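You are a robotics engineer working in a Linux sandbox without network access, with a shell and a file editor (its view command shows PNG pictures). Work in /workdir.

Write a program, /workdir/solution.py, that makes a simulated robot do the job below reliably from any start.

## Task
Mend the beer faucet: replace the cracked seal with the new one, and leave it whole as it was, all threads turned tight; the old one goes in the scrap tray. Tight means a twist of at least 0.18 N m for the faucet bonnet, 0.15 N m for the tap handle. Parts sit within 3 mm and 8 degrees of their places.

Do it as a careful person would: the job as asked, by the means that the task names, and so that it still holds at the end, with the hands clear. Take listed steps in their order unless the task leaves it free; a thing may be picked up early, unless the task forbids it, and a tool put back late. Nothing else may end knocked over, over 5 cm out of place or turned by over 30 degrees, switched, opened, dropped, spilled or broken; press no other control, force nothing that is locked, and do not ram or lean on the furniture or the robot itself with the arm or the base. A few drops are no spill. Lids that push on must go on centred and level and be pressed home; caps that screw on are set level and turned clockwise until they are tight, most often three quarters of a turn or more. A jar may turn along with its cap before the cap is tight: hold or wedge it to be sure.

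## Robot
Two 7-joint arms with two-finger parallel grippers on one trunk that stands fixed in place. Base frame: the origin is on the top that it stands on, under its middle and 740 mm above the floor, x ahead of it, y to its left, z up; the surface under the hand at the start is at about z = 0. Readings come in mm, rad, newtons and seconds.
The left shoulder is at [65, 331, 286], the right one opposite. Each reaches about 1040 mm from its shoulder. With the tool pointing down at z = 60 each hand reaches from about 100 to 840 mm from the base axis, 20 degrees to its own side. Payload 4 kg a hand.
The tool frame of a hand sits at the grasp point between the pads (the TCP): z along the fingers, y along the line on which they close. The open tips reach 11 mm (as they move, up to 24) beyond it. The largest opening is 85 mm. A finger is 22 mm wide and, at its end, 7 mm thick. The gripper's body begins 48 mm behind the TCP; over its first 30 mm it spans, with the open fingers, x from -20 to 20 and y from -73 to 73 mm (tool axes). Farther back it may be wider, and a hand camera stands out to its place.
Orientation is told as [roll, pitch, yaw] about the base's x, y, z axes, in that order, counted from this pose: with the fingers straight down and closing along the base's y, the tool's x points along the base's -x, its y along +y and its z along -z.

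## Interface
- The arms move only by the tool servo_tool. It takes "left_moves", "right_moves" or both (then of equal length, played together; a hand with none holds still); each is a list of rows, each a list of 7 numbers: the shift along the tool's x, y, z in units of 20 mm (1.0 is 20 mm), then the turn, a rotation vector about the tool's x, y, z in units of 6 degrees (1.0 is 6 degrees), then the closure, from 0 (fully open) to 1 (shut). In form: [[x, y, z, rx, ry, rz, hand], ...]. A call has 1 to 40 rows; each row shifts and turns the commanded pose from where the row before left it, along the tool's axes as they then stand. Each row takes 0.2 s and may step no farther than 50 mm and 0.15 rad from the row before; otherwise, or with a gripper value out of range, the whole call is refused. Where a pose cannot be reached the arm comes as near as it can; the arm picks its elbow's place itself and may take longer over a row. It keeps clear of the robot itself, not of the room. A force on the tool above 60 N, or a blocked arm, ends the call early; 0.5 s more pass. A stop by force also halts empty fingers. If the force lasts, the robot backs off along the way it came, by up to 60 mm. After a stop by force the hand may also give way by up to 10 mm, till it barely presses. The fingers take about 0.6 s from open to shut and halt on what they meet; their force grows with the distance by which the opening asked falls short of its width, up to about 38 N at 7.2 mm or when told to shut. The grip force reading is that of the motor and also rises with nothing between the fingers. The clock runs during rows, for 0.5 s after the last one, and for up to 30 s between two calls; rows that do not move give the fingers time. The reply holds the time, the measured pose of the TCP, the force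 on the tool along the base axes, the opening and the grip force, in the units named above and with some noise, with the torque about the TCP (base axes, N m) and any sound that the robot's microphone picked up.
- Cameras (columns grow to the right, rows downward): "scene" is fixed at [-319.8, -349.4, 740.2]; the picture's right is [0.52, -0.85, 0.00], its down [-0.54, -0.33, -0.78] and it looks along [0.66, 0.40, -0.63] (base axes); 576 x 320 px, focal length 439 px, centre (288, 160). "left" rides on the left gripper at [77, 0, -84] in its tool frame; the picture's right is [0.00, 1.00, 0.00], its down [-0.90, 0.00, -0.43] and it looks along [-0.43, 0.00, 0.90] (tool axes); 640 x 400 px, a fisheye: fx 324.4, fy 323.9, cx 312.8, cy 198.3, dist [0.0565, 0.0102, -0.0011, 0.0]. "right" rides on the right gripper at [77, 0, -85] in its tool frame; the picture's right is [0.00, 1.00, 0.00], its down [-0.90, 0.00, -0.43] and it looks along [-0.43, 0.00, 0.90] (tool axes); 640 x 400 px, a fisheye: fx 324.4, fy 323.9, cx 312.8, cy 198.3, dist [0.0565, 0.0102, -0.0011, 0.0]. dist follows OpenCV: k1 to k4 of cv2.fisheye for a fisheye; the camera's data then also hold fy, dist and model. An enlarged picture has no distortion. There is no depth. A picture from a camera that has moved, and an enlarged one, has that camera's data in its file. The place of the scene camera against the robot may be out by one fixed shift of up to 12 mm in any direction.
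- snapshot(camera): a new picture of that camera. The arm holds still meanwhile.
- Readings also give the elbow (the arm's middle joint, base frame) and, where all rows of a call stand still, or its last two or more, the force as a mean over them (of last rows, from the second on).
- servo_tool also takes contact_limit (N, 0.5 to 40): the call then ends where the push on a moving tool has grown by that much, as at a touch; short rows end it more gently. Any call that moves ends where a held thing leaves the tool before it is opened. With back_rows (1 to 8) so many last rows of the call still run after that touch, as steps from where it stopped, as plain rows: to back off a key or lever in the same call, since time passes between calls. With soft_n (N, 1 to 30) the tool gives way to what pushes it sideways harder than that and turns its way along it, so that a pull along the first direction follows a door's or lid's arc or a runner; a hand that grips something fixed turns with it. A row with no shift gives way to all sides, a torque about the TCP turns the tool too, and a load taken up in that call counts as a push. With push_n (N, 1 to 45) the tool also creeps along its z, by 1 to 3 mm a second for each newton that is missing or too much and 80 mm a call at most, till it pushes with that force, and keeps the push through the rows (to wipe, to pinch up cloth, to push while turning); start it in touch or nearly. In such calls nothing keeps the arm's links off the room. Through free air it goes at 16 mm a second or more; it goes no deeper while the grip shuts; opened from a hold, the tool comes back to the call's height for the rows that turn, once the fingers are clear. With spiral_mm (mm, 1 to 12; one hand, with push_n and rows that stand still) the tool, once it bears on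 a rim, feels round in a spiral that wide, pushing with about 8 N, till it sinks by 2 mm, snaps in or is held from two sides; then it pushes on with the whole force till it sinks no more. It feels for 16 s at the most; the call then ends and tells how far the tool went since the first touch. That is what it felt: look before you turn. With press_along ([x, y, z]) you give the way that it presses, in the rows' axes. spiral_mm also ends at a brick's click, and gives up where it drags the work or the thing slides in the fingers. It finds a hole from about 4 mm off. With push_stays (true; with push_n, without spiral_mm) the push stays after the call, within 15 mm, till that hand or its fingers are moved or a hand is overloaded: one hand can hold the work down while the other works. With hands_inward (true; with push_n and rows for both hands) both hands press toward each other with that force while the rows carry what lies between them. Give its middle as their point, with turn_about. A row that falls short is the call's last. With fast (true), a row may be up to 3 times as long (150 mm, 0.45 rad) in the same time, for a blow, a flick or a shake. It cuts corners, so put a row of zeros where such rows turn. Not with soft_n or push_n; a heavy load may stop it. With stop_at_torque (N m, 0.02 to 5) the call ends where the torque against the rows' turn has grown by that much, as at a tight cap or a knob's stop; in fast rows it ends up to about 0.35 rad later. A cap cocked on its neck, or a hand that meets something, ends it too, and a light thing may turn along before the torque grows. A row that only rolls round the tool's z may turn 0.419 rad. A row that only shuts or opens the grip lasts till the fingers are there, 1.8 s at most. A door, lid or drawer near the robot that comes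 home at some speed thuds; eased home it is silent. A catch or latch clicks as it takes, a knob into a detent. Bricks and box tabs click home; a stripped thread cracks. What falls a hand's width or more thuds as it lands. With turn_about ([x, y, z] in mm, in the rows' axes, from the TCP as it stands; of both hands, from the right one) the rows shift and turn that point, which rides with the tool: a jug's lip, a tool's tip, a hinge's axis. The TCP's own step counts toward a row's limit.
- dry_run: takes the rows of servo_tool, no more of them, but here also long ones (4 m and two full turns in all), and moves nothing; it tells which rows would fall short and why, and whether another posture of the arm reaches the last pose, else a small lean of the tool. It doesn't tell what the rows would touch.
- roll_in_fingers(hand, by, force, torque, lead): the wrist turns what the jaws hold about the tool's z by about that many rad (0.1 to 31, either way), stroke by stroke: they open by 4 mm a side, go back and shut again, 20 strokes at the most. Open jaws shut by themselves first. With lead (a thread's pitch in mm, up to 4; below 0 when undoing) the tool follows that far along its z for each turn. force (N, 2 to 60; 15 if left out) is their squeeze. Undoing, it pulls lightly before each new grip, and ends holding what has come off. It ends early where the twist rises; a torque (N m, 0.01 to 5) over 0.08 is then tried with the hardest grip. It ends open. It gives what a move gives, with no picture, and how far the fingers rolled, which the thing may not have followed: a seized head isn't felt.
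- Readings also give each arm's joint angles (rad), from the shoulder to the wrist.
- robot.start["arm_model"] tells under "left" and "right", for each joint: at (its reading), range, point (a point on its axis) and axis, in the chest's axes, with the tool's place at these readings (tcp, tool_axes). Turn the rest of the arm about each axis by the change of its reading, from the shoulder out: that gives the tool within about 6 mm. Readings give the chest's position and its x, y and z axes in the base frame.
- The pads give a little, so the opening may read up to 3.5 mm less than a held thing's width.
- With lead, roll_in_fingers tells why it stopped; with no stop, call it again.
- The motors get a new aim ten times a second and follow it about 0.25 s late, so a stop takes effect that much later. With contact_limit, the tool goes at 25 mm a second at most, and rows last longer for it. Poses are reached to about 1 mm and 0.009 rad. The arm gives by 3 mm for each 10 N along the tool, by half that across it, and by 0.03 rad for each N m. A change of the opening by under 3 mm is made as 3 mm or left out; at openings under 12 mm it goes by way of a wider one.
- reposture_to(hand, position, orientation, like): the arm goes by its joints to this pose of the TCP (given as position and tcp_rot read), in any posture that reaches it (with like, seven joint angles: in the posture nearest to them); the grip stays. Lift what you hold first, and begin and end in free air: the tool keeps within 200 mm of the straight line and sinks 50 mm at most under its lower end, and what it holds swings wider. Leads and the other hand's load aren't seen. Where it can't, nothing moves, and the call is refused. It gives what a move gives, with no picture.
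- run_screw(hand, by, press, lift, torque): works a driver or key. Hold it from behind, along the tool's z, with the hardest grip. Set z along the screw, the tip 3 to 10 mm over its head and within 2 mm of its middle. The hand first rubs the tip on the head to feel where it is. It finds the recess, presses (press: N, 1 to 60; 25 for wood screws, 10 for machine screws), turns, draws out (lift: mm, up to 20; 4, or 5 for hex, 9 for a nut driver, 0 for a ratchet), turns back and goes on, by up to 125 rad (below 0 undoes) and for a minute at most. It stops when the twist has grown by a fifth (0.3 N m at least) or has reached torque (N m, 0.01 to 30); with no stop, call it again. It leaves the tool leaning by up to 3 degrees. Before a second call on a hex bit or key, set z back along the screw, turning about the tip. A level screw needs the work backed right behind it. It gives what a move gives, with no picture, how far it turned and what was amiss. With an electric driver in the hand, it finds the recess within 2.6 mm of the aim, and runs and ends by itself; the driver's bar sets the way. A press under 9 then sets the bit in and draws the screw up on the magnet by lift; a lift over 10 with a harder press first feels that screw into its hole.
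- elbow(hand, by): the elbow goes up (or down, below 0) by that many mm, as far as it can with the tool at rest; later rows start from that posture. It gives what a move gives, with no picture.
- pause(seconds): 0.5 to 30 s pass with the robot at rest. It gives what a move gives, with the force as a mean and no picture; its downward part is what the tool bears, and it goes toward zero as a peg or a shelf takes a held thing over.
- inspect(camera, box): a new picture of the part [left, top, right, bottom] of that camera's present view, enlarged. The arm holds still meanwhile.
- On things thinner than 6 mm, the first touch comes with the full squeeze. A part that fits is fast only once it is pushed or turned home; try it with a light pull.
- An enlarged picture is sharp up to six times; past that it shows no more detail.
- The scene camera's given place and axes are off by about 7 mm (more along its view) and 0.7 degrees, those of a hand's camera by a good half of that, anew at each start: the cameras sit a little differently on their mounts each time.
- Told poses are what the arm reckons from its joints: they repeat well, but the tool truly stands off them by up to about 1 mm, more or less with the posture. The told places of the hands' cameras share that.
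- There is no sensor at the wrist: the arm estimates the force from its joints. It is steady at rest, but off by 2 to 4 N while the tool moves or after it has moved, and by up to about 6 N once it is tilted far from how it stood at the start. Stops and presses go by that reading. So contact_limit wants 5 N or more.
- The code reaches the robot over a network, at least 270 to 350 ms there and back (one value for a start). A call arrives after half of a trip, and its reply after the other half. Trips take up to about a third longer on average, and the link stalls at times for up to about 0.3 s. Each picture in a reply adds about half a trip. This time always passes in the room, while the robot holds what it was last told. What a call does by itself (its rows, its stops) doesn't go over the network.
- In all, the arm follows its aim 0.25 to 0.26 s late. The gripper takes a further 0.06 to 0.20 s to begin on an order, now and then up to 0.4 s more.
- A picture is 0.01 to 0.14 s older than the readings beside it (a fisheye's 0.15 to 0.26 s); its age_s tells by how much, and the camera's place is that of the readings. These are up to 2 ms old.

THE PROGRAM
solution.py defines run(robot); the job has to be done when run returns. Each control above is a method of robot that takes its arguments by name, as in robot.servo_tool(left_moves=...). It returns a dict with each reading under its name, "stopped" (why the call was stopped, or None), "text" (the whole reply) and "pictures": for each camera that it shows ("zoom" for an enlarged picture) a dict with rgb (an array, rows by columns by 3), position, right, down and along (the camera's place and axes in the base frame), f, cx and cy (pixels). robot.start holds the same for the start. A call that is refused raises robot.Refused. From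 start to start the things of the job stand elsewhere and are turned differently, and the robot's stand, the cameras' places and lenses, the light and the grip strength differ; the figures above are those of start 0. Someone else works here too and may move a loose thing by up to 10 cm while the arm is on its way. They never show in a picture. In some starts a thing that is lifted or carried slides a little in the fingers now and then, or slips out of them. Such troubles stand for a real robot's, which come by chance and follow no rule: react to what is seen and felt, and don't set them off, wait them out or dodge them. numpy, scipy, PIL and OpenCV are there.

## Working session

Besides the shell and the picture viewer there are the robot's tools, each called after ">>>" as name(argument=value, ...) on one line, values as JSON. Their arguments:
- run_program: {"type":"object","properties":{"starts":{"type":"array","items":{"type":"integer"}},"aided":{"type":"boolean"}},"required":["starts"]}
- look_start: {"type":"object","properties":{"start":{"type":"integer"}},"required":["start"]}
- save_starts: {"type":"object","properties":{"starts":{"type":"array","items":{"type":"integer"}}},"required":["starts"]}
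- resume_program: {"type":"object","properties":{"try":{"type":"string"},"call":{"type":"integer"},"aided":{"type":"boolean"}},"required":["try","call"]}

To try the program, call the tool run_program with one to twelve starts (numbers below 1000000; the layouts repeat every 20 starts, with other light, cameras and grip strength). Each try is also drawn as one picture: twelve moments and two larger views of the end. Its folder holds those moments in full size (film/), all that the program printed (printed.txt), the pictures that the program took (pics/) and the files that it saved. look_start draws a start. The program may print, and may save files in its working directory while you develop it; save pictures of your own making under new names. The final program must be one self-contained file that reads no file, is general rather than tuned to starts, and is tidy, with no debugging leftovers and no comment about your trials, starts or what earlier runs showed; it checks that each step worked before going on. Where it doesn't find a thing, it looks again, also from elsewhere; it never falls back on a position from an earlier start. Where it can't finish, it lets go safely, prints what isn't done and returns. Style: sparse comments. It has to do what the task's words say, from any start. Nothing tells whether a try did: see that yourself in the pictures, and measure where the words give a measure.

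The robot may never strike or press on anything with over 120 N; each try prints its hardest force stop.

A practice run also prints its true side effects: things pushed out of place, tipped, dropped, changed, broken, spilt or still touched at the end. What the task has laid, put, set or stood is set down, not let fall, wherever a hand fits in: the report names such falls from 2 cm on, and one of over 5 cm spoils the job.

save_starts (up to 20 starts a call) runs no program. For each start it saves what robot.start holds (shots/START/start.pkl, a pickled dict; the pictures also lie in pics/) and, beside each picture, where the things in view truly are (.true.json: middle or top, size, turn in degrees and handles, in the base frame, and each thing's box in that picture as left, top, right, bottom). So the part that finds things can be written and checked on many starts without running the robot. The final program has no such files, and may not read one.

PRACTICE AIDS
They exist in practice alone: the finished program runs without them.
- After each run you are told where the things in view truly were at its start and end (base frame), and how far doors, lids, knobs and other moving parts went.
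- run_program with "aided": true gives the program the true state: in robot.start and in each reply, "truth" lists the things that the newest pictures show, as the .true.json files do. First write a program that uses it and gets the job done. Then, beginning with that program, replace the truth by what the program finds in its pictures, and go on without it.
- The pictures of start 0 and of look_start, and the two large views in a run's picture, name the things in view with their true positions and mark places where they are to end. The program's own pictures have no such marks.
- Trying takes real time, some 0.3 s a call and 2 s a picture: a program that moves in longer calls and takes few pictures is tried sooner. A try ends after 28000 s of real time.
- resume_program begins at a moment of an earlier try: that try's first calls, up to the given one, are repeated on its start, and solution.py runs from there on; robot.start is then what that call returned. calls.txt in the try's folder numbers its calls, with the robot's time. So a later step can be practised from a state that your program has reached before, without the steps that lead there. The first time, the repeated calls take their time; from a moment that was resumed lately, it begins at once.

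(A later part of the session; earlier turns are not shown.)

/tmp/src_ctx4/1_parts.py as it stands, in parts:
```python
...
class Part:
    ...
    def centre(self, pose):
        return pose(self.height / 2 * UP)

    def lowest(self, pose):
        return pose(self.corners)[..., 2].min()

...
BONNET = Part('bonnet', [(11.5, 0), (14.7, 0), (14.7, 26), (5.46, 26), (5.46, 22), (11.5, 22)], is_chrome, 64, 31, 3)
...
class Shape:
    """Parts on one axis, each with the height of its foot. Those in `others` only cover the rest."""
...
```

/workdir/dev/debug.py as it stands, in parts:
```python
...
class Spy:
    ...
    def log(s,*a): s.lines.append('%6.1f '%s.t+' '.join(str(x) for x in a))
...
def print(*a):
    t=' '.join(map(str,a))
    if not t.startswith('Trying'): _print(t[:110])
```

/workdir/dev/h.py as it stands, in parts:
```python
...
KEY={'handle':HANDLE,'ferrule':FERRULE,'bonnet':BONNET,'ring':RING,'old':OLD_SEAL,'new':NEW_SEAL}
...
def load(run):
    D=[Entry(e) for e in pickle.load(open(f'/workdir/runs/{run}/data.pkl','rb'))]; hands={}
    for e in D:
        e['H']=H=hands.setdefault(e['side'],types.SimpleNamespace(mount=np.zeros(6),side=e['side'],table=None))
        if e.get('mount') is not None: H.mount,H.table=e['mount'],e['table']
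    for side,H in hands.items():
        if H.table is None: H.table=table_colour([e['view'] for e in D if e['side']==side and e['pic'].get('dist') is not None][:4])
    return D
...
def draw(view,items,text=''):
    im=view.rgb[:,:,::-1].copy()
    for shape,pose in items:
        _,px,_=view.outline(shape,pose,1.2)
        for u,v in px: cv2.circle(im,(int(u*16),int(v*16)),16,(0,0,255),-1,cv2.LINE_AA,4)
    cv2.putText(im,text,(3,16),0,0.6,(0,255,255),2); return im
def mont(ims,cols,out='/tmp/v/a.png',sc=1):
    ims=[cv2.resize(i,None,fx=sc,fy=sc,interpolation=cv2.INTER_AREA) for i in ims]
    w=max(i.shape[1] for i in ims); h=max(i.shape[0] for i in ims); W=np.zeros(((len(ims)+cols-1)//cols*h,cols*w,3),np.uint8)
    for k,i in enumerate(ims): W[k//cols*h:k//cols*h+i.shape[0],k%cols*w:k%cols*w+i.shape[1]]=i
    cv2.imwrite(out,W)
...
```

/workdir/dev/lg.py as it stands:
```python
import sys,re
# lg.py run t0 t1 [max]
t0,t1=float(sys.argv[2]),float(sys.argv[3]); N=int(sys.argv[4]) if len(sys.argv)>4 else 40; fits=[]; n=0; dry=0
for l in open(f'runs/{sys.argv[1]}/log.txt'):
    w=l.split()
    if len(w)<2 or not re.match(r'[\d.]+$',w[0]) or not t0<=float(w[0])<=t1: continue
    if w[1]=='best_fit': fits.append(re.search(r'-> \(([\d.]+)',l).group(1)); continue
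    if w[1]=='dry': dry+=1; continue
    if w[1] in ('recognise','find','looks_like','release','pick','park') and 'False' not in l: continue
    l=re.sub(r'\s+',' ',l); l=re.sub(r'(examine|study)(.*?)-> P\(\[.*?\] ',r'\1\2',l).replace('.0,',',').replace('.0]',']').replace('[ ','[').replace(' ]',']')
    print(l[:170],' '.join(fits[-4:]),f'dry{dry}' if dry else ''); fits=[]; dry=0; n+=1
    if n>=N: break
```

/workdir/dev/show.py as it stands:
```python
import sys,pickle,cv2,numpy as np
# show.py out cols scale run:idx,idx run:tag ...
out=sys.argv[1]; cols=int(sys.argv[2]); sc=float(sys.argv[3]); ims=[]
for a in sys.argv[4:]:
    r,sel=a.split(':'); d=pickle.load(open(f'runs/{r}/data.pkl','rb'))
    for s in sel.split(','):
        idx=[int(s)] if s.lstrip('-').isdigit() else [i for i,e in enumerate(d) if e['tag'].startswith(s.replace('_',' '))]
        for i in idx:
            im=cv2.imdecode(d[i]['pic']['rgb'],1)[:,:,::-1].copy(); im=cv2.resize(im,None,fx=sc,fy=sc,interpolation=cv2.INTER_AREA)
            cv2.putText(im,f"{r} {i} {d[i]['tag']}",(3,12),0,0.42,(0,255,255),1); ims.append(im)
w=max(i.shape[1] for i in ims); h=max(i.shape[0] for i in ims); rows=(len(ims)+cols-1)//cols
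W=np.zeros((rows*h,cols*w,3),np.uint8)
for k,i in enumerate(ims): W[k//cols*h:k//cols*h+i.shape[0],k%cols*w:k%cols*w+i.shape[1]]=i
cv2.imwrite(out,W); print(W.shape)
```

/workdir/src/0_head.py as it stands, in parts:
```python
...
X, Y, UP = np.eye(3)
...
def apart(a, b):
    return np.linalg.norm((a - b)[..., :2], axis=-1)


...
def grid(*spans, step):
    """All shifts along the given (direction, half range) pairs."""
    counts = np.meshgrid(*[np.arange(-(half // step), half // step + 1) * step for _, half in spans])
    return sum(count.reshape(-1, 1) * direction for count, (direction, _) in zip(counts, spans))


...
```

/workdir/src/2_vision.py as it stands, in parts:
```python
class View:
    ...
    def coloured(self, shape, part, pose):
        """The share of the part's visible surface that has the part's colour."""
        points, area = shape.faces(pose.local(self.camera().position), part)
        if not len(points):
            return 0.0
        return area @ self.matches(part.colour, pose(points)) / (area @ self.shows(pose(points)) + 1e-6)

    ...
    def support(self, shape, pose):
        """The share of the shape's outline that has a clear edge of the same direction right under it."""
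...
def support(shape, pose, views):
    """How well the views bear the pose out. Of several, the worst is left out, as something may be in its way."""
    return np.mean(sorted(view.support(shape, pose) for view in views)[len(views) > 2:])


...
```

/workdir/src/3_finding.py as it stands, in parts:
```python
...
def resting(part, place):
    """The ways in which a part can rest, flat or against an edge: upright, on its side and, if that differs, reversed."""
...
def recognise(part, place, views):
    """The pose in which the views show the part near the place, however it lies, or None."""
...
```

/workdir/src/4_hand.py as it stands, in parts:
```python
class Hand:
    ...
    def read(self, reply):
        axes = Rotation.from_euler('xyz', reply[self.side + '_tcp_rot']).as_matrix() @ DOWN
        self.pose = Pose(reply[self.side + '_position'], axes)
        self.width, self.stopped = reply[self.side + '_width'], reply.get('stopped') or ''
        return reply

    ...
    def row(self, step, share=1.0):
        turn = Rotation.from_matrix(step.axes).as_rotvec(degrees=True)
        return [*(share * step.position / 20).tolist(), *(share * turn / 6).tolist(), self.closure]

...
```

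>>> run_program(starts=[2,8,17,4,6,13], aided=true)

```text
start 2: the program ran to its end; ended at 1231 s after 705 calls; force stops 0; side effects: none; picture: runs/020_start2/film.png
truly, at the start (base frame, mm): new seal middle [403.0, 67.0, 5.0], turned 86.0 degrees; brass ferrule middle [340.0, 77.0, 96.0], turned -180.0 degrees; faucet bonnet middle [340.0, 77.0, 77.0], turned -180.0 degrees; tap handle middle [340.0, 77.0, 136.0], turned -180.0 degrees; scrap top [506.0, 88.0, 4.0], turned -153.0 degrees; faucet leaflet middle [424.0, -208.0, 133.0], turned -172.0 degrees; scrap tray middle [506.0, 88.0, 11.0], turned -153.0 degrees; peg block middle [150.0, 30.0, 12.0], turned -180.0 degrees; long brown tile middle [655.0, -28.0, 6.0], turned -180.0 degrees; short white tile middle [625.0, 105.0, 6.0], turned -90.0 degrees; short black tile middle [670.0, 30.0, 6.0], turned -180.0 degrees
truly, at the end (base frame, mm): brass ferrule middle [341.0, 77.0, 96.0], turned 52.0 degrees; faucet bonnet middle [340.0, 77.0, 77.0], turned -135.0 degrees; tap handle middle [356.0, 196.0, 13.0], turned 20.0 degrees; cracked seal middle [507.0, 88.0, 9.0], turned 162.0 degrees; scrap top [506.0, 88.0, 4.0], turned -153.0 degrees; wiring chart middle [370.0, -506.0, 133.0], turned 0.0 degrees
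Stopped: too many tries failed. Not done: fit the handle; check that the cracked seal is still in the tray.

start 8: the program ran to its end; ended at 999 s after 582 calls; force stops 0; side effects: none; picture: runs/020_start8/film.png
truly, at the start (base frame, mm): new seal middle [43.0, -111.0, 5.0], turned 61.0 degrees; brass ferrule middle [173.0, -10.0, 96.0], turned -90.0 degrees; faucet bonnet middle [173.0, -10.0, 77.0], turned -90.0 degrees; tap handle middle [173.0, -10.0, 136.0], turned -90.0 degrees; scrap top [209.0, 174.0, 4.0], turned -102.0 degrees; faucet leaflet middle [484.0, -82.0, 133.0], turned -88.0 degrees; long brown tile middle [278.0, 305.0, 6.0], turned -90.0 degrees; peg block middle [220.0, -200.0, 12.0], turned -90.0 degrees; scrap tray middle [209.0, 174.0, 11.0], turned -102.0 degrees; short black tile middle [220.0, 320.0, 6.0], turned -90.0 degrees
truly, at the end (base frame, mm): new seal middle [173.0, -11.0, 74.0], turned 95.0 degrees; friction ring middle [173.0, -10.0, 82.0], turned -92.0 degrees; brass ferrule middle [120.0, -123.0, 6.0], turned 133.0 degrees; faucet bonnet middle [310.0, -120.0, 15.0], turned -16.0 degrees; tap handle middle [229.0, -116.0, 34.0], turned -73.0 degrees; cracked seal middle [209.0, 172.0, 9.0], turned -39.0 degrees; scrap top [209.0, 174.0, 4.0], turned -102.0 degrees; mosaic sample middle [399.0, 590.0, 77.0], turned -90.0 degrees
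Stopped: too many tries failed. Not done: fit the bonnet; fit the ferrule; fit the handle; check that the crac

start 17: the program ran to its end; ended at 890 s after 479 calls; force stops 0; side effects: none; picture: runs/020_start17/film.png
truly, at the start (base frame, mm): new seal middle [147.0, -78.0, 5.0], turned 73.0 degrees; brass ferrule middle [173.0, -10.0, 96.0], turned -90.0 degrees; faucet bonnet middle [173.0, -10.0, 77.0], turned -90.0 degrees; tap handle middle [173.0, -10.0, 136.0], turned -90.0 degrees; scrap top [131.0, 117.0, 4.0], turned -96.0 degrees; faucet leaflet middle [482.0, -30.0, 133.0], turned -88.0 degrees; long brown tile middle [278.0, 305.0, 6.0], turned -90.0 degrees; short black tile middle [220.0, 320.0, 6.0], turned -90.0 degrees; peg block middle [220.0, -200.0, 12.0], turned -90.0 degrees; square black tile middle [255.0, 405.0, 6.0], turned -90.0 degrees
truly, at the end (base frame, mm): new seal middle [174.0, -10.0, 74.0], turned 82.0 degrees; friction ring middle [173.0, -10.0, 82.0], turned -94.0 degrees; brass ferrule middle [307.0, -28.0, 6.0], turned 170.0 degrees; tap handle middle [228.0, -117.0, 34.0], turned -73.0 degrees; cracked seal middle [130.0, 115.0, 9.0], turned -31.0 degrees; scrap top [126.0, 118.0, 4.0], turned -94.0 degrees; scrap tray middle [126.0, 118.0, 11.0], turned -94.0 degrees; short white tile middle [145.0, 275.0, 6.0], turned 0.0 degrees; small teal tile middle [140.0, 334.0, 6.0], turned -90.0 degrees; short black tile middle [220.0, 320.0, 6.0], turned -90.0 degrees; large cream tile middle [155.0, 405.0, 6.0], turned 0.0 degrees; long brown tile middle [278.0, 305.0, 6.0], turned -90.0 degrees; square black tile middle [255.0, 405.0, 6.0], turned -90.0 degrees
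Stopped: too many tries failed. Not done: fit the bonnet; fit the ferrule; fit the handle; check that the crac

start 4: the program ran to its end; ended at 873 s after 464 calls; force stops 0; side effects: none; picture: runs/020_start4/film.png
truly, at the start (base frame, mm): new seal middle [51.0, -183.0, 5.0], turned 143.0 degrees; brass ferrule middle [223.0, -160.0, 96.0], turned -90.0 degrees; faucet bonnet middle [223.0, -160.0, 77.0], turned -90.0 degrees; tap handle middle [223.0, -160.0, 136.0], turned -90.0 degrees; scrap top [130.0, -40.0, 4.0], turned -65.0 degrees; faucet leaflet middle [517.0, -121.0, 133.0], turned -94.0 degrees; long brown tile middle [328.0, 155.0, 6.0], turned -90.0 degrees; peg block middle [270.0, -350.0, 12.0], turned -90.0 degrees; wiring chart middle [806.0, -130.0, 133.0], turned 90.0 degrees; short black tile middle [270.0, 170.0, 6.0], turned -90.0 degrees
truly, at the end (base frame, mm): new seal middle [223.0, -160.0, 74.0], turned -138.0 degrees; friction ring middle [222.0, -159.0, 82.0], turned -92.0 degrees; brass ferrule middle [251.0, -43.0, 6.0], turned 138.0 degrees; faucet bonnet middle [264.0, -304.0, 15.0], turned 169.0 degrees; tap handle middle [234.0, -114.0, 39.0], turned 39.0 degrees; cracked seal middle [134.0, -41.0, 9.0], turned 5.0 degrees; scrap top [130.0, -40.0, 4.0], turned -65.0 degrees; short white tile middle [195.0, 125.0, 6.0], turned 0.0 degrees; long brown tile middle [328.0, 155.0, 6.0], turned -90.0 degrees; short black tile middle [270.0, 170.0, 6.0], turned -90.0 degrees; scrap tray middle [130.0, -40.0, 11.0], turned -65.0 degrees; small teal tile middle [190.0, 184.0, 6.0], turned -90.0 degrees; faucet leaflet middle [517.0, -121.0, 133.0], turned -94.0 degrees; square black tile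 middle [305.0, 255.0, 6.0], turned -90.0 degrees; large cream tile middle [205.0, 255.0, 6.0], turned 0.0 degrees; peg block middle [271.0, -351.0, 12.0], turned -90.0 degrees
Stopped: too many tries failed. Not done: fit the bonnet; fit the ferrule; fit the handle; check that the crac

start 6: the program ran to its end; ended at 1481 s after 769 calls; force stops 0; side effects: bf bonnet on the floor; picture: runs/020_start6/film.png
truly, at the start (base frame, mm): new seal middle [180.0, -85.0, 5.0], turned -71.0 degrees; brass ferrule middle [223.0, 40.0, 96.0], turned -90.0 degrees; faucet bonnet middle [223.0, 40.0, 77.0], turned -90.0 degrees; tap handle middle [223.0, 40.0, 136.0], turned -90.0 degrees; scrap top [280.0, 192.0, 4.0], turned -77.0 degrees; faucet leaflet middle [502.0, -33.0, 133.0], turned -81.0 degrees; scrap tray middle [280.0, 192.0, 11.0], turned -77.0 degrees; peg block middle [270.0, -150.0, 12.0], turned -90.0 degrees; long brown tile middle [328.0, 355.0, 6.0], turned -90.0 degrees
truly, at the end (base frame, mm): new seal middle [223.0, 41.0, 74.0], turned -78.0 degrees; friction ring middle [223.0, 40.0, 82.0], turned -92.0 degrees; brass ferrule middle [157.0, 141.0, 6.0], turned 153.0 degrees; faucet bonnet middle [-283.0, -2933.0, -725.0], turned -106.0 degrees; tap handle middle [131.0, 74.0, 13.0], turned -117.0 degrees; cracked seal middle [281.0, 190.0, 9.0], turned -135.0 degrees; scrap top [280.0, 192.0, 4.0], turned -77.0 degrees; mosaic sample middle [449.0, 640.0, 77.0], turned -90.0 degrees; square black tile middle [305.0, 455.0, 6.0], turned -90.0 degrees
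Stopped: the bonnet was not found. Not done: fit the bonnet; fit the ferrule; fit the handle; check that the c

start 13: the program ran to its end; ended at 684 s after 397 calls; force stops 0; side effects: none; picture: runs/020_start13/film.png
truly, at the start (base frame, mm): new seal middle [209.0, -57.0, 5.0], turned 42.0 degrees; brass ferrule middle [340.0, 77.0, 96.0], turned 180.0 degrees; faucet bonnet middle [340.0, 77.0, 77.0], turned 180.0 degrees; tap handle middle [340.0, 77.0, 136.0], turned -180.0 degrees; scrap top [464.0, -17.0, 4.0], turned -178.0 degrees; faucet leaflet middle [380.0, -199.0, 133.0], turned 179.0 degrees; scrap tray middle [464.0, -17.0, 11.0], turned -178.0 degrees; long brown tile middle [655.0, -28.0, 6.0], turned -180.0 degrees
truly, at the end (base frame, mm): new seal middle [341.0, 77.0, 74.0], turned -39.0 degrees; friction ring middle [341.0, 77.0, 82.0], turned 179.0 degrees; brass ferrule middle [259.0, 165.0, 6.0], turned 64.0 degrees; faucet bonnet middle [339.0, 199.0, 13.0], turned 102.0 degrees; tap handle middle [410.0, 128.0, 13.0], turned 6.0 degrees; cracked seal middle [464.0, -12.0, 9.0], turned -156.0 degrees; scrap top [464.0, -17.0, 4.0], turned -178.0 degrees; wiring chart middle [370.0, -506.0, 133.0], turned 0.0 degrees
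Stopped: too many tries failed. Not done: fit the bonnet; fit the ferrule; fit the handle; check that the crac
```

```bash
cd /workdir; for s in 2 8 17 4 13; do echo "## $s"; grep "SETBACK\|DROP" runs/020_start$s/log.txt | awk '{t=$1; $1=""; if($0==p){n++}else{if(p)print t0,p,"x"n; p=$0;n=1;t0=t}} END{print t0,p,"x"n}' | cut -c1-90 | head -9; done
```

```text
## 2
354.8  SETBACK put_on the new seal had to be gripped anew x1
391.1  SETBACK pick the friction ring is not as it was last seen x1
471.8  === DROP bonnet [386. 123. 164.] x1
473.3  SETBACK put_on the bonnet left the fingers x1
580.3  SETBACK put_on the bonnet had to be gripped anew x1
595.6  SETBACK pick the bonnet is not as it was last seen x1
628.0  SETBACK put_on the bonnet had to be gripped anew x1
770.8  === DROP handle [352. 152. 188.] x1
772.2  SETBACK put_on the handle left the fingers x1
## 8
255.6  === DROP bonnet [213. -9. 165.] x1
257.0  SETBACK set_down the bonnet left the fingers x1
481.2  SETBACK put_on the bonnet had to be gripped anew x2
538.1  SETBACK put_on the bonnet left the fingers x1
956.9  SETBACK find the arm did not get where it was going x9
## 17
407.5  === DROP bonnet [186. 4. 165.] x1
409.0  SETBACK put_on the bonnet left the fingers x1
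423.4  SETBACK on_stem the bonnet is not on the stem x1
853.0  SETBACK find the arm did not get where it was going x10
## 4
186.2  === DROP handle [ 233. -116. 188.] x1
187.7  SETBACK set_down the handle left the fingers x1
455.9  === DROP bonnet [ 203. -185. 164.] x1
457.4  SETBACK put_on the bonnet left the fingers x1
472.4  SETBACK on_stem the bonnet is not on the stem x1
835.9  SETBACK find the arm did not get where it was going x10
## 13
189.1  === DROP handle [386. 122. 188.] x1
190.6  SETBACK set_down the handle left the fingers x1
292.0  === DROP bonnet [340. 142. 165.] x1
293.5  SETBACK set_down the bonnet left the fingers x1
466.3  SETBACK pick the bonnet is not as it was last seen x10
635.0  SETBACK put_on the bonnet had to be gripped anew x2
```

```bash
cd /workdir && python3 dev/lg.py 020_start4 472 850 8; echo;  python3 dev/lg.py 020_start17 424 860 5; echo; python3 dev/lg.py 020_start8 481 700 22; echo;  python3 dev/lg.py 020_start13 455 510 9; echo; grep "SETBACK" runs/020_start2/log.txt | tail -12 | cut -c1-80 | uniq -c -f1; tail -4 runs/020_start4/log.txt | cut -c1-200
```

```text
 472.4 SETBACK on_stem the bonnet is not on the stem  0.26 
 506.3 study bonnet -> at [261. -307. 0.] true [264, -304, 15] t90 #73  0.34 0.58 0.51 0.33 
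 527.5 study bonnet -> at [216. -130. 0.] true [264, -304, 15] t90 #77  0.26 0.37 0.34 0.28 
 547.9 study bonnet -> at [264. -49. 0.] true [264, -304, 15] t90 #81  0.21 0.14 0.16 0.26 
 568.0 study bonnet -> at [147. -43. 0.] true [264, -304, 15] t90 #85  0.18 0.41 0.47 0.23 
 587.5 study bonnet -> at [54. -181. 0.] true [264, -304, 15] t90 #89  0.00 0.00 0.00 0.00 
 606.8 study bonnet -> at [276. -193. 0.] true [264, -304, 15] t90 #93  0.23 0.38 0.41 0.24 
 628.1 study bonnet -> at [276. 164. 0.] true [264, -304, 15] t90 #97  0.21 0.46 0.50 0.18 

 456.3 study bonnet -> at [237. -133. 0.] true [937, 472, 15] t90 #66  0.20 0.22 0.24 0.19 
 477.7 study bonnet -> at [96. 164. 0.] true [937, 472, 15] t90 #70  0.22 0.38 0.40 0.25 
 497.9 study bonnet -> at [219. 14. 0.] true [937, 472, 15] t90 #74  0.32 0.35 0.38 0.28 
 519.8 study bonnet -> at [345. 479. 0.] true [937, 472, 15] t90 #78  0.27 0.44 0.38 0.21 
 542.0 study bonnet -> at [297. -40. 0.] true [937, 472, 15] t90 #82  0.21 0.12 0.17 0.24 

 481.2 examine bonnet z[0.15 0.99 0.01]) c[308.2 -11.6 14.9] true [309, -13, 15] t90 #63  0.88 
 481.2 set_down -> True #63   
 481.2 SETBACK put_on the bonnet had to be gripped anew   
 481.2 choose bonnet -> (7.51, [309.8 -0.9 26.2], -4.86, 0.79, [0. 0. 0.]) #63   
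 487.2 examine bonnet z[0.15 0.99 -0.01]) c[307.7 -11.8 14.9] true [309, -13, 15] t90 #64  0.86 
 490.7 descend -> tcp [307.9 -4.7 61.6] #64   
 490.7 examine bonnet z[0.16 0.99 -0.03]) c[308.1 -11.9 15.2] true [309, -13, 15] t90 #65  0.84 
 493.9 descend -> tcp [308.7 -5.1 25.4] #65   
 493.9 examine bonnet z[0.15 0.99 -0.04]) c[308.5 -12.1 15.2] true [309, -13, 15] t90 #66  0.91 
 496.4 hold bonnet -> grip P([6.9 0. 21.3] z[-0.73 -0. -0.69]) w29.2 at [307.8 -12. 15.2] true [308, -13, 15] t88 #66   
 496.4 choose bonnet -> (8.19, [307.8 0.7 24.5], -1.74, -0.82, [306. -10. 0.]) #66   
 507.9 measure_grip bonnet -> grip P([10.3 0.2 21.3] z[-0.74 0.01 -0.67]) w29.2 at [305.4 -7.8 54.8] true [305, -11, 56] t4 #69  0.87 
 517.6 examine bonnet z[0. -0. 1.]) c[304.1 -13.9 13.] true [305, -15, 13] t0 #70  0.91 
 517.6 set_down -> True #70   
 517.6 SETBACK put_on the bonnet had to be gripped anew   
 517.6 choose bonnet -> (0.35, [304.1 -13.9 31.], -3.83, 0, [0. 0. 0.]) #70   
 525.6 examine bonnet z[-0. -0. 1.]) c[304.1 -13.6 13.] true [305, -15, 13] t0 #71  0.90 
 529.3 descend -> tcp [304.2 -14.7 57.9] #71   
 529.3 examine bonnet z[-0. -0. 1.]) c[304.5 -13.6 13.] true [305, -15, 13] t0 #72  0.91 
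 532.2 descend -> tcp [303.7 -14.5 30.7] #72   
 532.2 examine bonnet z[-0. 0. 1.]) c[304.1 -13.9 13.] true [305, -15, 13] t0 #73  0.97 
 534.8 hold bonnet -> grip P([-0.2 0. 30.9] z[-0. -0. -1.]) w28.8 at [303.5 -14.6 13.] true [305, -15, 13] t0 #73   

 459.6 examine bonnet z[-0. -0. -1.]) c[377.9 183.1 13.8] true [379, 183, 13] t180 #63  0.92 
 463.1 descend -> tcp [372.2 187.3 58.8] #63   
 463.1 examine bonnet z[-0. -0. -1.]) c[377.4 183.7 13.8] true [379, 183, 13] t180 #64  0.93 
 466.3 descend -> tcp [370.9 187.7 26.8] #64   
 466.3 examine bonnet z[-0.01 0.01 -1.]) c[373.8 186. 13.9] true [379, 183, 13] t180 #65  0.95 
 466.3 SETBACK pick the bonnet is not as it was last seen   
 466.3 choose bonnet -> (33.00, [367.1 193.1 26.9], -0.81, -0.79, [0. 0. 0.]) #65   
 471.6 examine bonnet z[-0.01 0.01 -1.]) c[378. 183.6 14.] true [379, 183, 13] t180 #66  0.91 
 475.1 descend -> tcp [370.1 192.4 59.9] #66   

      1  772.2 SETBACK put_on the handle left the fingers
      1  824.6 SETBACK pick the arm did not get where it was going
      4  880.5 SETBACK pick the handle is not as it was last seen
      1 1006.9 SETBACK put_on the handle had to be gripped anew
      5 1018.0 SETBACK pick the handle is not as it was last seen
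 863.4 SETBACK find the arm did not get where it was going
 866.6 SETBACK find the arm did not get where it was going
 869.9 SETBACK find the arm did not get where it was going
 873.2 {'servo_tool': 269, 'reposture_to': 2, 'snapshot': 45, 'dry_run': 55, 'inspect': 93} cpu 126
```

```bash
cd /workdir && python3 - <<'E'
import pickle,numpy as np
for r in ('020_start4','020_start8','020_start17'):
    d=pickle.load(open(f'runs/{r}/data.pkl','rb')); last=None; out=[]
    for i,e in enumerate(d):
        if 'clues' in e['tag'] or 'study' in e['tag']:
            if last is None or np.linalg.norm(e['p']-last)>25: out.append(f"{i}{e['tag'].split()[1][0]}{e['p'].round().astype(int).tolist()}"); last=e['p']
    print(r,d[-1]['side'],' '.join(out[-14:]))
E
tail -8 runs/020_start4/calls.txt | cut -c1-330; python3 dev/lg.py 020_start8 538 760 7; python3 dev/show.py /tmp/v/a.png 4 0.55 020_start4:70,71,72,73 020_start8:80,81,82,83
```

```text
020_start4 left 82s[171, -43, 154] 86s[174, -109, 154] 90s[276, -193, 154] 94s[275, 164, 154] 98s[204, 119, 154] 102c[419, -136, 260] 106s[291, -190, 154] 110s[288, -127, 154] 114c[333, 30, 260] 118s[423, 77, 154] 122s[276, 209, 154] 126c[161, 78, 261] 130s[189, 122, 154] 134s[270, 149, 154]
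020_start8 left 104s[222, 23, 154] 108s[312, 304, 154] 112c[368, -9, 260] 116s[310, -134, 154] 120s[240, -40, 154] 124c[282, 182, 260] 128s[249, 176, 155] 132s[201, 95, 154] 136c[158, 110, 259] 140s[282, 227, 154] 144s[171, 47, 154] 148c[-119, 160, 260] 152s[-113, 143, 154] 156s[-150, 113, 154]
020_start17 left 87s[189, 119, 155] 91s[147, -97, 155] 95c[369, -11, 261] 99s[240, 20, 155] 103s[240, -43, 154] 107c[283, 179, 260] 111s[247, 176, 154] 115s[369, 155, 154] 119c[160, 107, 260] 123s[279, 221, 154] 127s[174, 20, 154] 131c[-119, 133, 260] 135s[-132, 130, 154] 139s[-150, 107, 154]
457 865.5 s servo_tool
458 866.6 s servo_tool
459 867.7 s servo_tool
460 868.8 s servo_tool
461 869.9 s servo_tool
462 871.0 s servo_tool
463 872.1 s servo_tool
464 873.2 s servo_tool
 538.1 SETBACK put_on the bonnet left the fingers   
 571.0 study bonnet -> at [312. -118. 0.] true [310, -120, 15] t90 #83  0.40 0.59 0.63 0.35 
 592.9 study bonnet -> at [45. -109. 0.] true [310, -120, 15] t90 #87  0.00 0.00 0.00 0.00 
 612.9 study bonnet -> at [132. -112. 0.] true [310, -120, 15] t90 #91  0.26 0.19 0.16 0.29 
 633.3 study bonnet -> at [237. -130. 0.] true [310, -120, 15] t90 #95  0.22 0.27 0.27 0.16 
 654.0 study bonnet -> at [213. 161. 0.] true [310, -120, 15] t90 #99  0.16 0.32 0.35 0.22 
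 674.4 study bonnet -> at [156. -7. 0.] true [310, -120, 15] t90 #103  0.32 0.35 0.41 0.30 
(704, 1408, 3)
```

View /tmp/v/a.png

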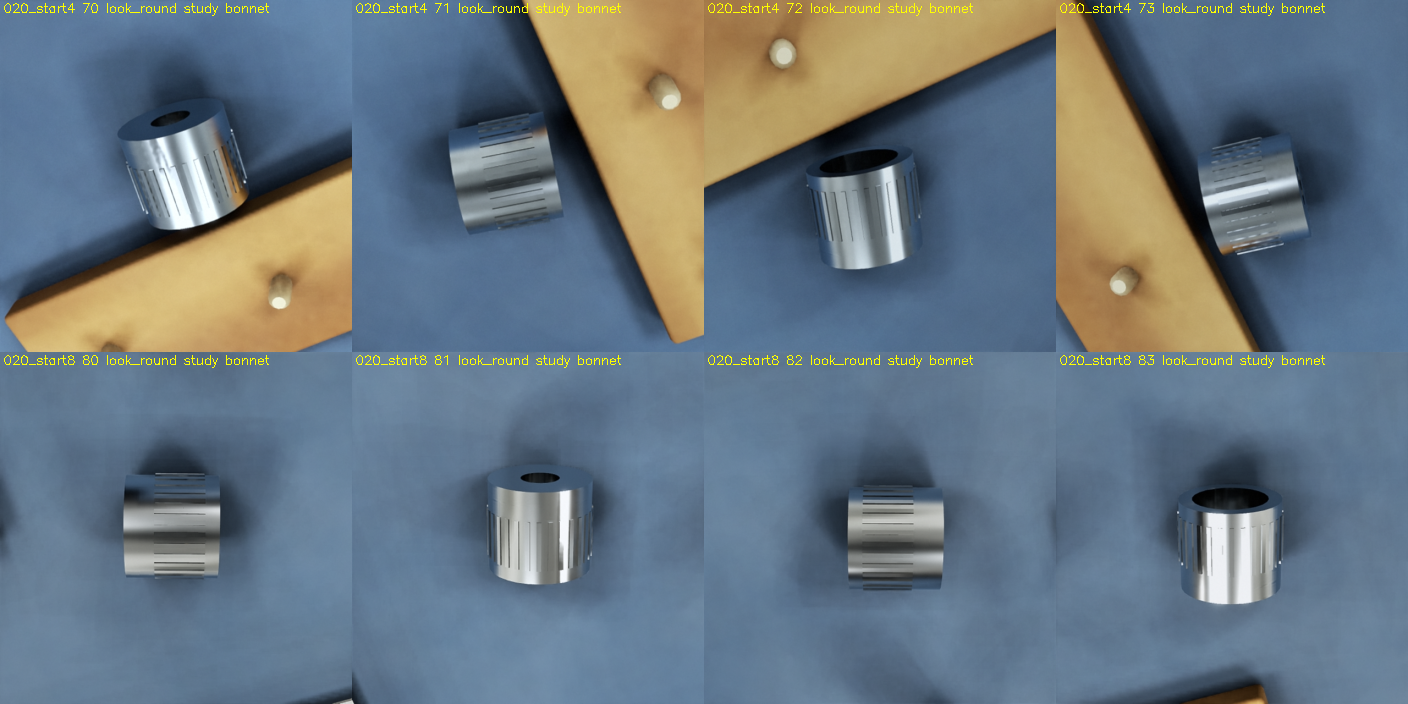

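```bash
cd /workdir && cat > /tmp/t15.py <<'E'
exec(open('/workdir/dev/h.py').read())
ims=[]; bf=best_fit; S=Shape({BONNET:0})
def best_fit(*a,**k):
    r=bf(*a,**k); R.append(r); return r
for run,i,pl in (('020_start4',73,[261,-307,0.]),('020_start8',83,[312,-118,0.])):
    D=load(run); V=[e['view'] for e in D[i-3:i+1]]; R=[]
    recognise(BONNET,np.array(pl),V)
    for p,s in R[1:3]: print(BONNET.centre(p),p.axes[:,2],s,np.array([v.support(S,p) for v in V]))
    p,s=max(R,key=lambda r:r[1]); ims+=[draw(v,[(S,p)])[120:520,120:520] for v in V]
mont(ims,4,sc=0.9)
E
python3 /tmp/t15.py
```

```text
[ 265.46 -303.8    14.13] [0.24 0.97 0.01] 0.5820822 [0.54 0.67 0.53 0.54]
[ 268.67 -304.87   16.79] [-0.21 -0.98  0.  ] 0.5103116 [0.29 0.68 0.41 0.44]
[ 307.54 -118.88   16.86] [ 0.28  0.96 -0.02] 0.5880389 [0.76 0.34 0.52 0.48]
[ 308.1  -118.73   15.66] [-0.26 -0.97 -0.  ] 0.6280184 [0.75 0.56 0.57 0.53]
```

View /tmp/v/a.png

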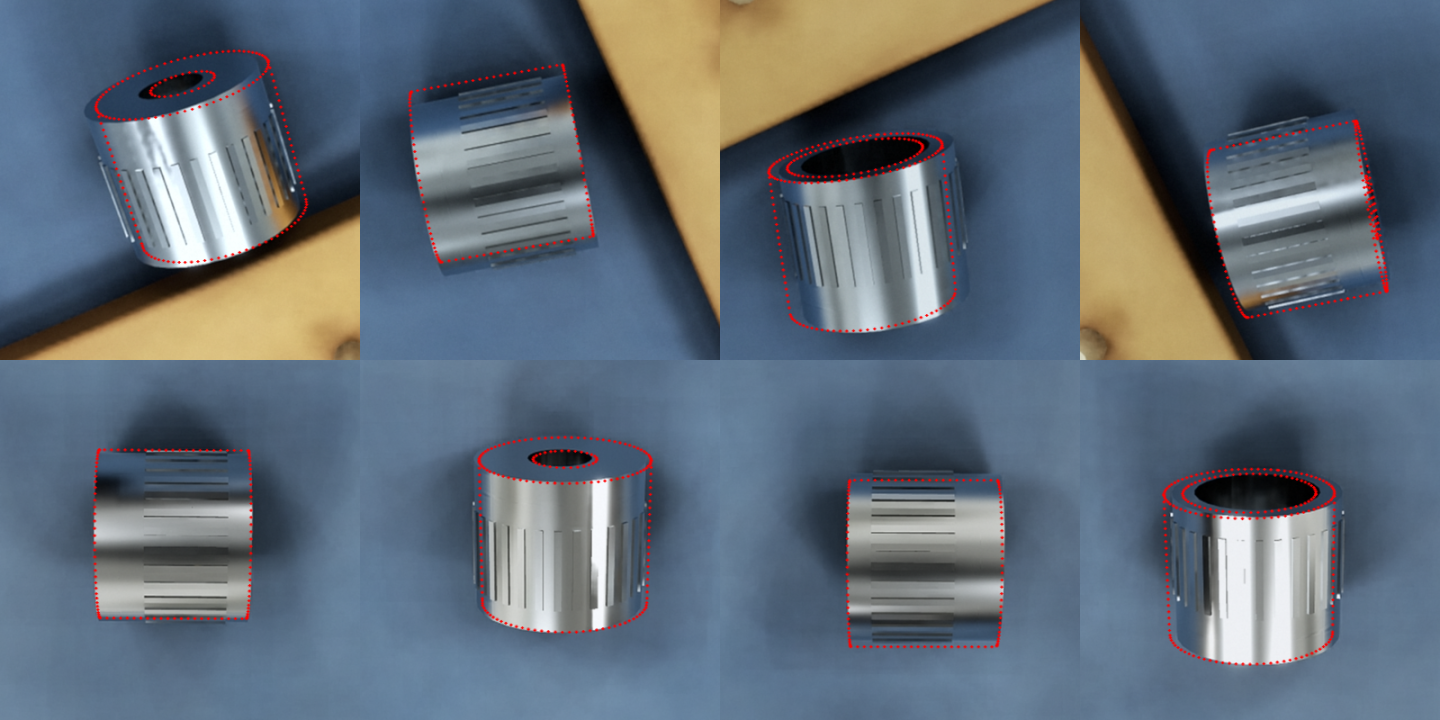

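```bash
cd /workdir && cat > /tmp/t16.py <<'E'
exec(open('/workdir/dev/h.py').read())
import re
P={p.name:p for p in KEY.values()}; OUT=[]; k=int(sys.argv[1])
for run in sorted(glob.glob('runs/01[89]_*')+glob.glob('runs/020_*'))[k::2]:
    run=run[5:]; D=load(run); seen=set(); fits=[]
    for l in open(f'runs/{run}/log.txt'):
        if ' best_fit ' in l: fits.append(float(re.search(r'-> \(([\d.]+)',l).group(1)))
        m=re.search(r' study (.*?) ->.* at \[(.*?)\] true (\[.*?\]) t(\d+) #(\d+)',l)
        if not m: continue
        part=P[m.group(1)]; i=int(m.group(5)); pl=np.array(m.group(2).split(),float); T=np.array(eval(m.group(3))); top=max(fits[-(2 if part.reversible else 4):]); fits=[]
        key=(part.name,*np.round(pl/12)); true=apart(pl,T)<30
        if key in seen or (not true and top<0.38) or (true and top>0.9 and part is not BONNET): continue
        seen.add(key); views=[e['view'] for e in D[i-3:i+1]]
        shape, span = Shape({part: 0}), 6 + part.height / 3; slack=np.diag([2, 2, 2, 0.15, 0.15, 0.2])
        shifts = grid((X, span), (Y, span), (UP, 8), step=span / 6) + 6 * UP; row=[]
        for poses in resting(part, pl):
            p,s=best_fit(shape, poses, views, shifts, span / 6, slack, 6)
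            p2,s2=best_fit(shape,[p],views,grid((X,3),(Y,3),(UP,3),step=0.75),0.75,slack)
            sh=grid((X,1.5),(Y,1.5),step=0.5)
            s3=np.mean(sorted(best_fit(shape,[p2],[v],sh,0.5,np.diag([.5,.5,.01,.001,.001,.01]),1)[1] for v in views)[1:])
            row.append((s,s2,s3,np.linalg.norm(part.centre(p2)-T),np.mean([v.coloured(shape,part,p2) for v in views]),part.lowest(p2)))
        OUT.append((run,i,part.name,true,int(m.group(4)),np.array(row)))
        for e in D[i-3:i+1]: del e['view']
pickle.dump(OUT,open(f'/tmp/st{k}.pkl','wb'))
E
(OMP_NUM_THREADS=1 python3 /tmp/t16.py 0 & OMP_NUM_THREADS=1 python3 /tmp/t16.py 1; wait); python3 - <<'E'
import pickle,numpy as np
np.set_printoptions(precision=2,suppress=True,linewidth=200)
O=pickle.load(open('/tmp/st0.pkl','rb'))+pickle.load(open('/tmp/st1.pkl','rb'))
for t in (True,False):
    L=sorted([o for o in O if o[3]==t],key=lambda o:o[5][:,2].max()*(1 if t else -1)); print(t,len(L))
    for o in L[:12]:
        r=o[5]; j=np.argsort(-r[:,2]); print(' ',o[0],o[1],o[2][:6],o[4],r[j[0]],'2nd',r[j[1]][:3])
E
```

```text
True 20
  018_start2 109 bonnet 90 [0.72 0.72 0.78 1.96 0.82 0.36] 2nd [0.64 0.64 0.71]
  019_start2 70 bonnet 180 [0.77 0.77 0.8  1.3  0.76 0.86] 2nd [0.49 0.49 0.53]
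  020_start8 119 bonnet 90 [0.61 0.81 0.81 1.56 0.81 0.13] 2nd [0.61 0.77 0.78]
  020_start4 73 bonnet 90 [ 0.58  0.82  0.81  1.17  0.81 -0.69] 2nd [0.51 0.57 0.75]
  020_start8 83 bonnet 90 [0.63 0.82 0.82 1.43 0.83 0.15] 2nd [0.59 0.77 0.77]
  018_start2 45 bonnet 90 [0.8  0.82 0.82 1.44 0.82 0.51] 2nd [0.72 0.73 0.74]
  019_start19 45 bonnet 0 [0.83 0.83 0.83 2.83 0.54 1.68] 2nd [0.56 0.56 0.55]
  018_start19 36 bonnet 90 [0.74 0.78 0.85 0.94 0.83 0.8 ] 2nd [0.62 0.67 0.72]
  019_start18 42 bonnet 90 [ 0.83  0.85  0.85  0.56  0.75 -0.12] 2nd [0.74 0.75 0.74]
  019_start8 36 bonnet 90 [ 0.79  0.83  0.85  2.7   0.69 -0.84] 2nd [0.69 0.69 0.71]
  020_start13 42 bonnet 180 [0.82 0.81 0.85 0.83 0.76 0.71] 2nd [0.49 0.48 0.5 ]
  020_start2 82 bonnet 106 [ 0.84  0.85  0.85  1.77  0.93 -0.14] 2nd [0.75 0.75 0.75]
False 46
  020_start6 112 bonnet 90 [   0.51    0.54    0.65 3082.64    0.96   -6.21] 2nd [0.57 0.52 0.64]
  020_start17 126 bonnet 90 [  0.49   0.57   0.63 817.24   0.74  -5.58] 2nd [0.48 0.55 0.59]
  020_start4 133 bonnet 90 [  0.51   0.56   0.63 436.2    0.97  -5.61] 2nd [0.51 0.53 0.59]
  020_start8 143 bonnet 90 [  0.54   0.62   0.63 424.11   0.96  -5.11] 2nd [0.53 0.56 0.56]
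  020_start6 120 bonnet 90 [   0.55    0.55    0.63 3377.78    0.98    2.86] 2nd [0.57 0.57 0.58]
  020_start6 108 bonnet 90 [   0.44    0.43    0.6  3129.39    0.79   -5.86] 2nd [0.41 0.41 0.58]
  020_start17 102 bonnet 90 [  0.45   0.55   0.6  832.72   0.95 -10.22] 2nd [0.44 0.44 0.48]
  020_start6 100 bonnet 90 [   0.55    0.56    0.6  3082.41    0.94   -1.46] 2nd [0.49 0.56 0.59]
  020_start4 101 bonnet 90 [  0.44   0.46   0.56 432.68   0.98  -4.01] 2nd [0.49 0.44 0.52]
  020_start4 113 bonnet 90 [  0.48   0.52   0.56 177.9    0.93  -6.59] 2nd [0.48 0.5  0.55]
  020_start17 114 bonnet 90 [  0.5    0.54   0.56 800.22   0.83   0.46] 2nd [0.49 0.54 0.55]
  020_start4 109 bonnet 90 [  0.41   0.47   0.55 134.7    0.69  -5.3 ] 2nd [0.42 0.45 0.48]
```

```bash
cd /workdir && python3 dev/lg.py 020_start2 800 900 12; python3 dev/lg.py 020_start2 1006 1045 9
```

```text
 804.9 study handle z[-1. -0.03 -0.]) c[297.7 99.7 17.9] at [276. 95. 0.] true [297, 99, 17] t89 #122  0.26 0.51 0.90 0.33 
 804.9 choose handle -> (16.94, [271.1 98.8 27.2], -3.11, 1.00, [0. 0. 0.]) #122   dry4
 824.6 SETBACK pick the arm did not get where it was going   
 858.5 study handle z[-1. -0.01 0.03]) c[299. 98.3 11.3] at [276. 98. 0.] true [297, 99, 17] t89 #132  0.28 0.57 0.66 0.22 
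 858.5 choose handle -> (13.08, [267.6 97.9 26.6], -6.27, -0.52, [-5. -0. -0.]) #132   
 876.5 examine handle z[-1. -0.03 0.03]) c[302.2 99.7 12.2] true [297, 99, 17] t89 #133  0.77 
 880.5 descend -> tcp [271.1 98.6 57.3] #133   
 880.5 examine handle z[-1. -0.02 0.02]) c[305.1 99. 12.4] true [297, 99, 17] t89 #134  0.79 
 880.5 SETBACK pick the handle is not as it was last seen   
 880.5 choose handle -> (15.68, [279.2 98.4 26.6], -6.26, -0.52, [0. 0. 0.]) #134   
 883.5 examine handle z[-1. -0.03 0.02]) c[301.3 99.9 12.4] true [297, 99, 17] t89 #135  0.75 
 887.1 descend -> tcp [275. 99.2 59.6] #135   
1006.9 examine handle z[0.94 0.35 0.02]) c[358.6 197.7 13.9] true [356, 196, 13] t89 #158  0.98 
1006.9 set_down -> True #158   
1006.9 SETBACK put_on the handle had to be gripped anew   
1006.9 choose handle -> (6.53, [385.7 207.8 26.2], -2.78, -0.79, [0. 0. 0.]) #158   
1011.1 examine handle z[0.94 0.35 0.02]) c[359.2 197.7 13.9] true [356, 196, 13] t89 #159  0.97 
1014.5 descend -> tcp [386.9 207.8 60.2] #159   
1014.5 examine handle z[0.94 0.35 0.02]) c[359.7 197.8 13.8] true [356, 196, 13] t89 #160  0.94 
1018.0 descend -> tcp [386.9 208. 25.6] #160   
1018.0 examine handle -> true [356, 196, 13] t89 #161  0.58 
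```

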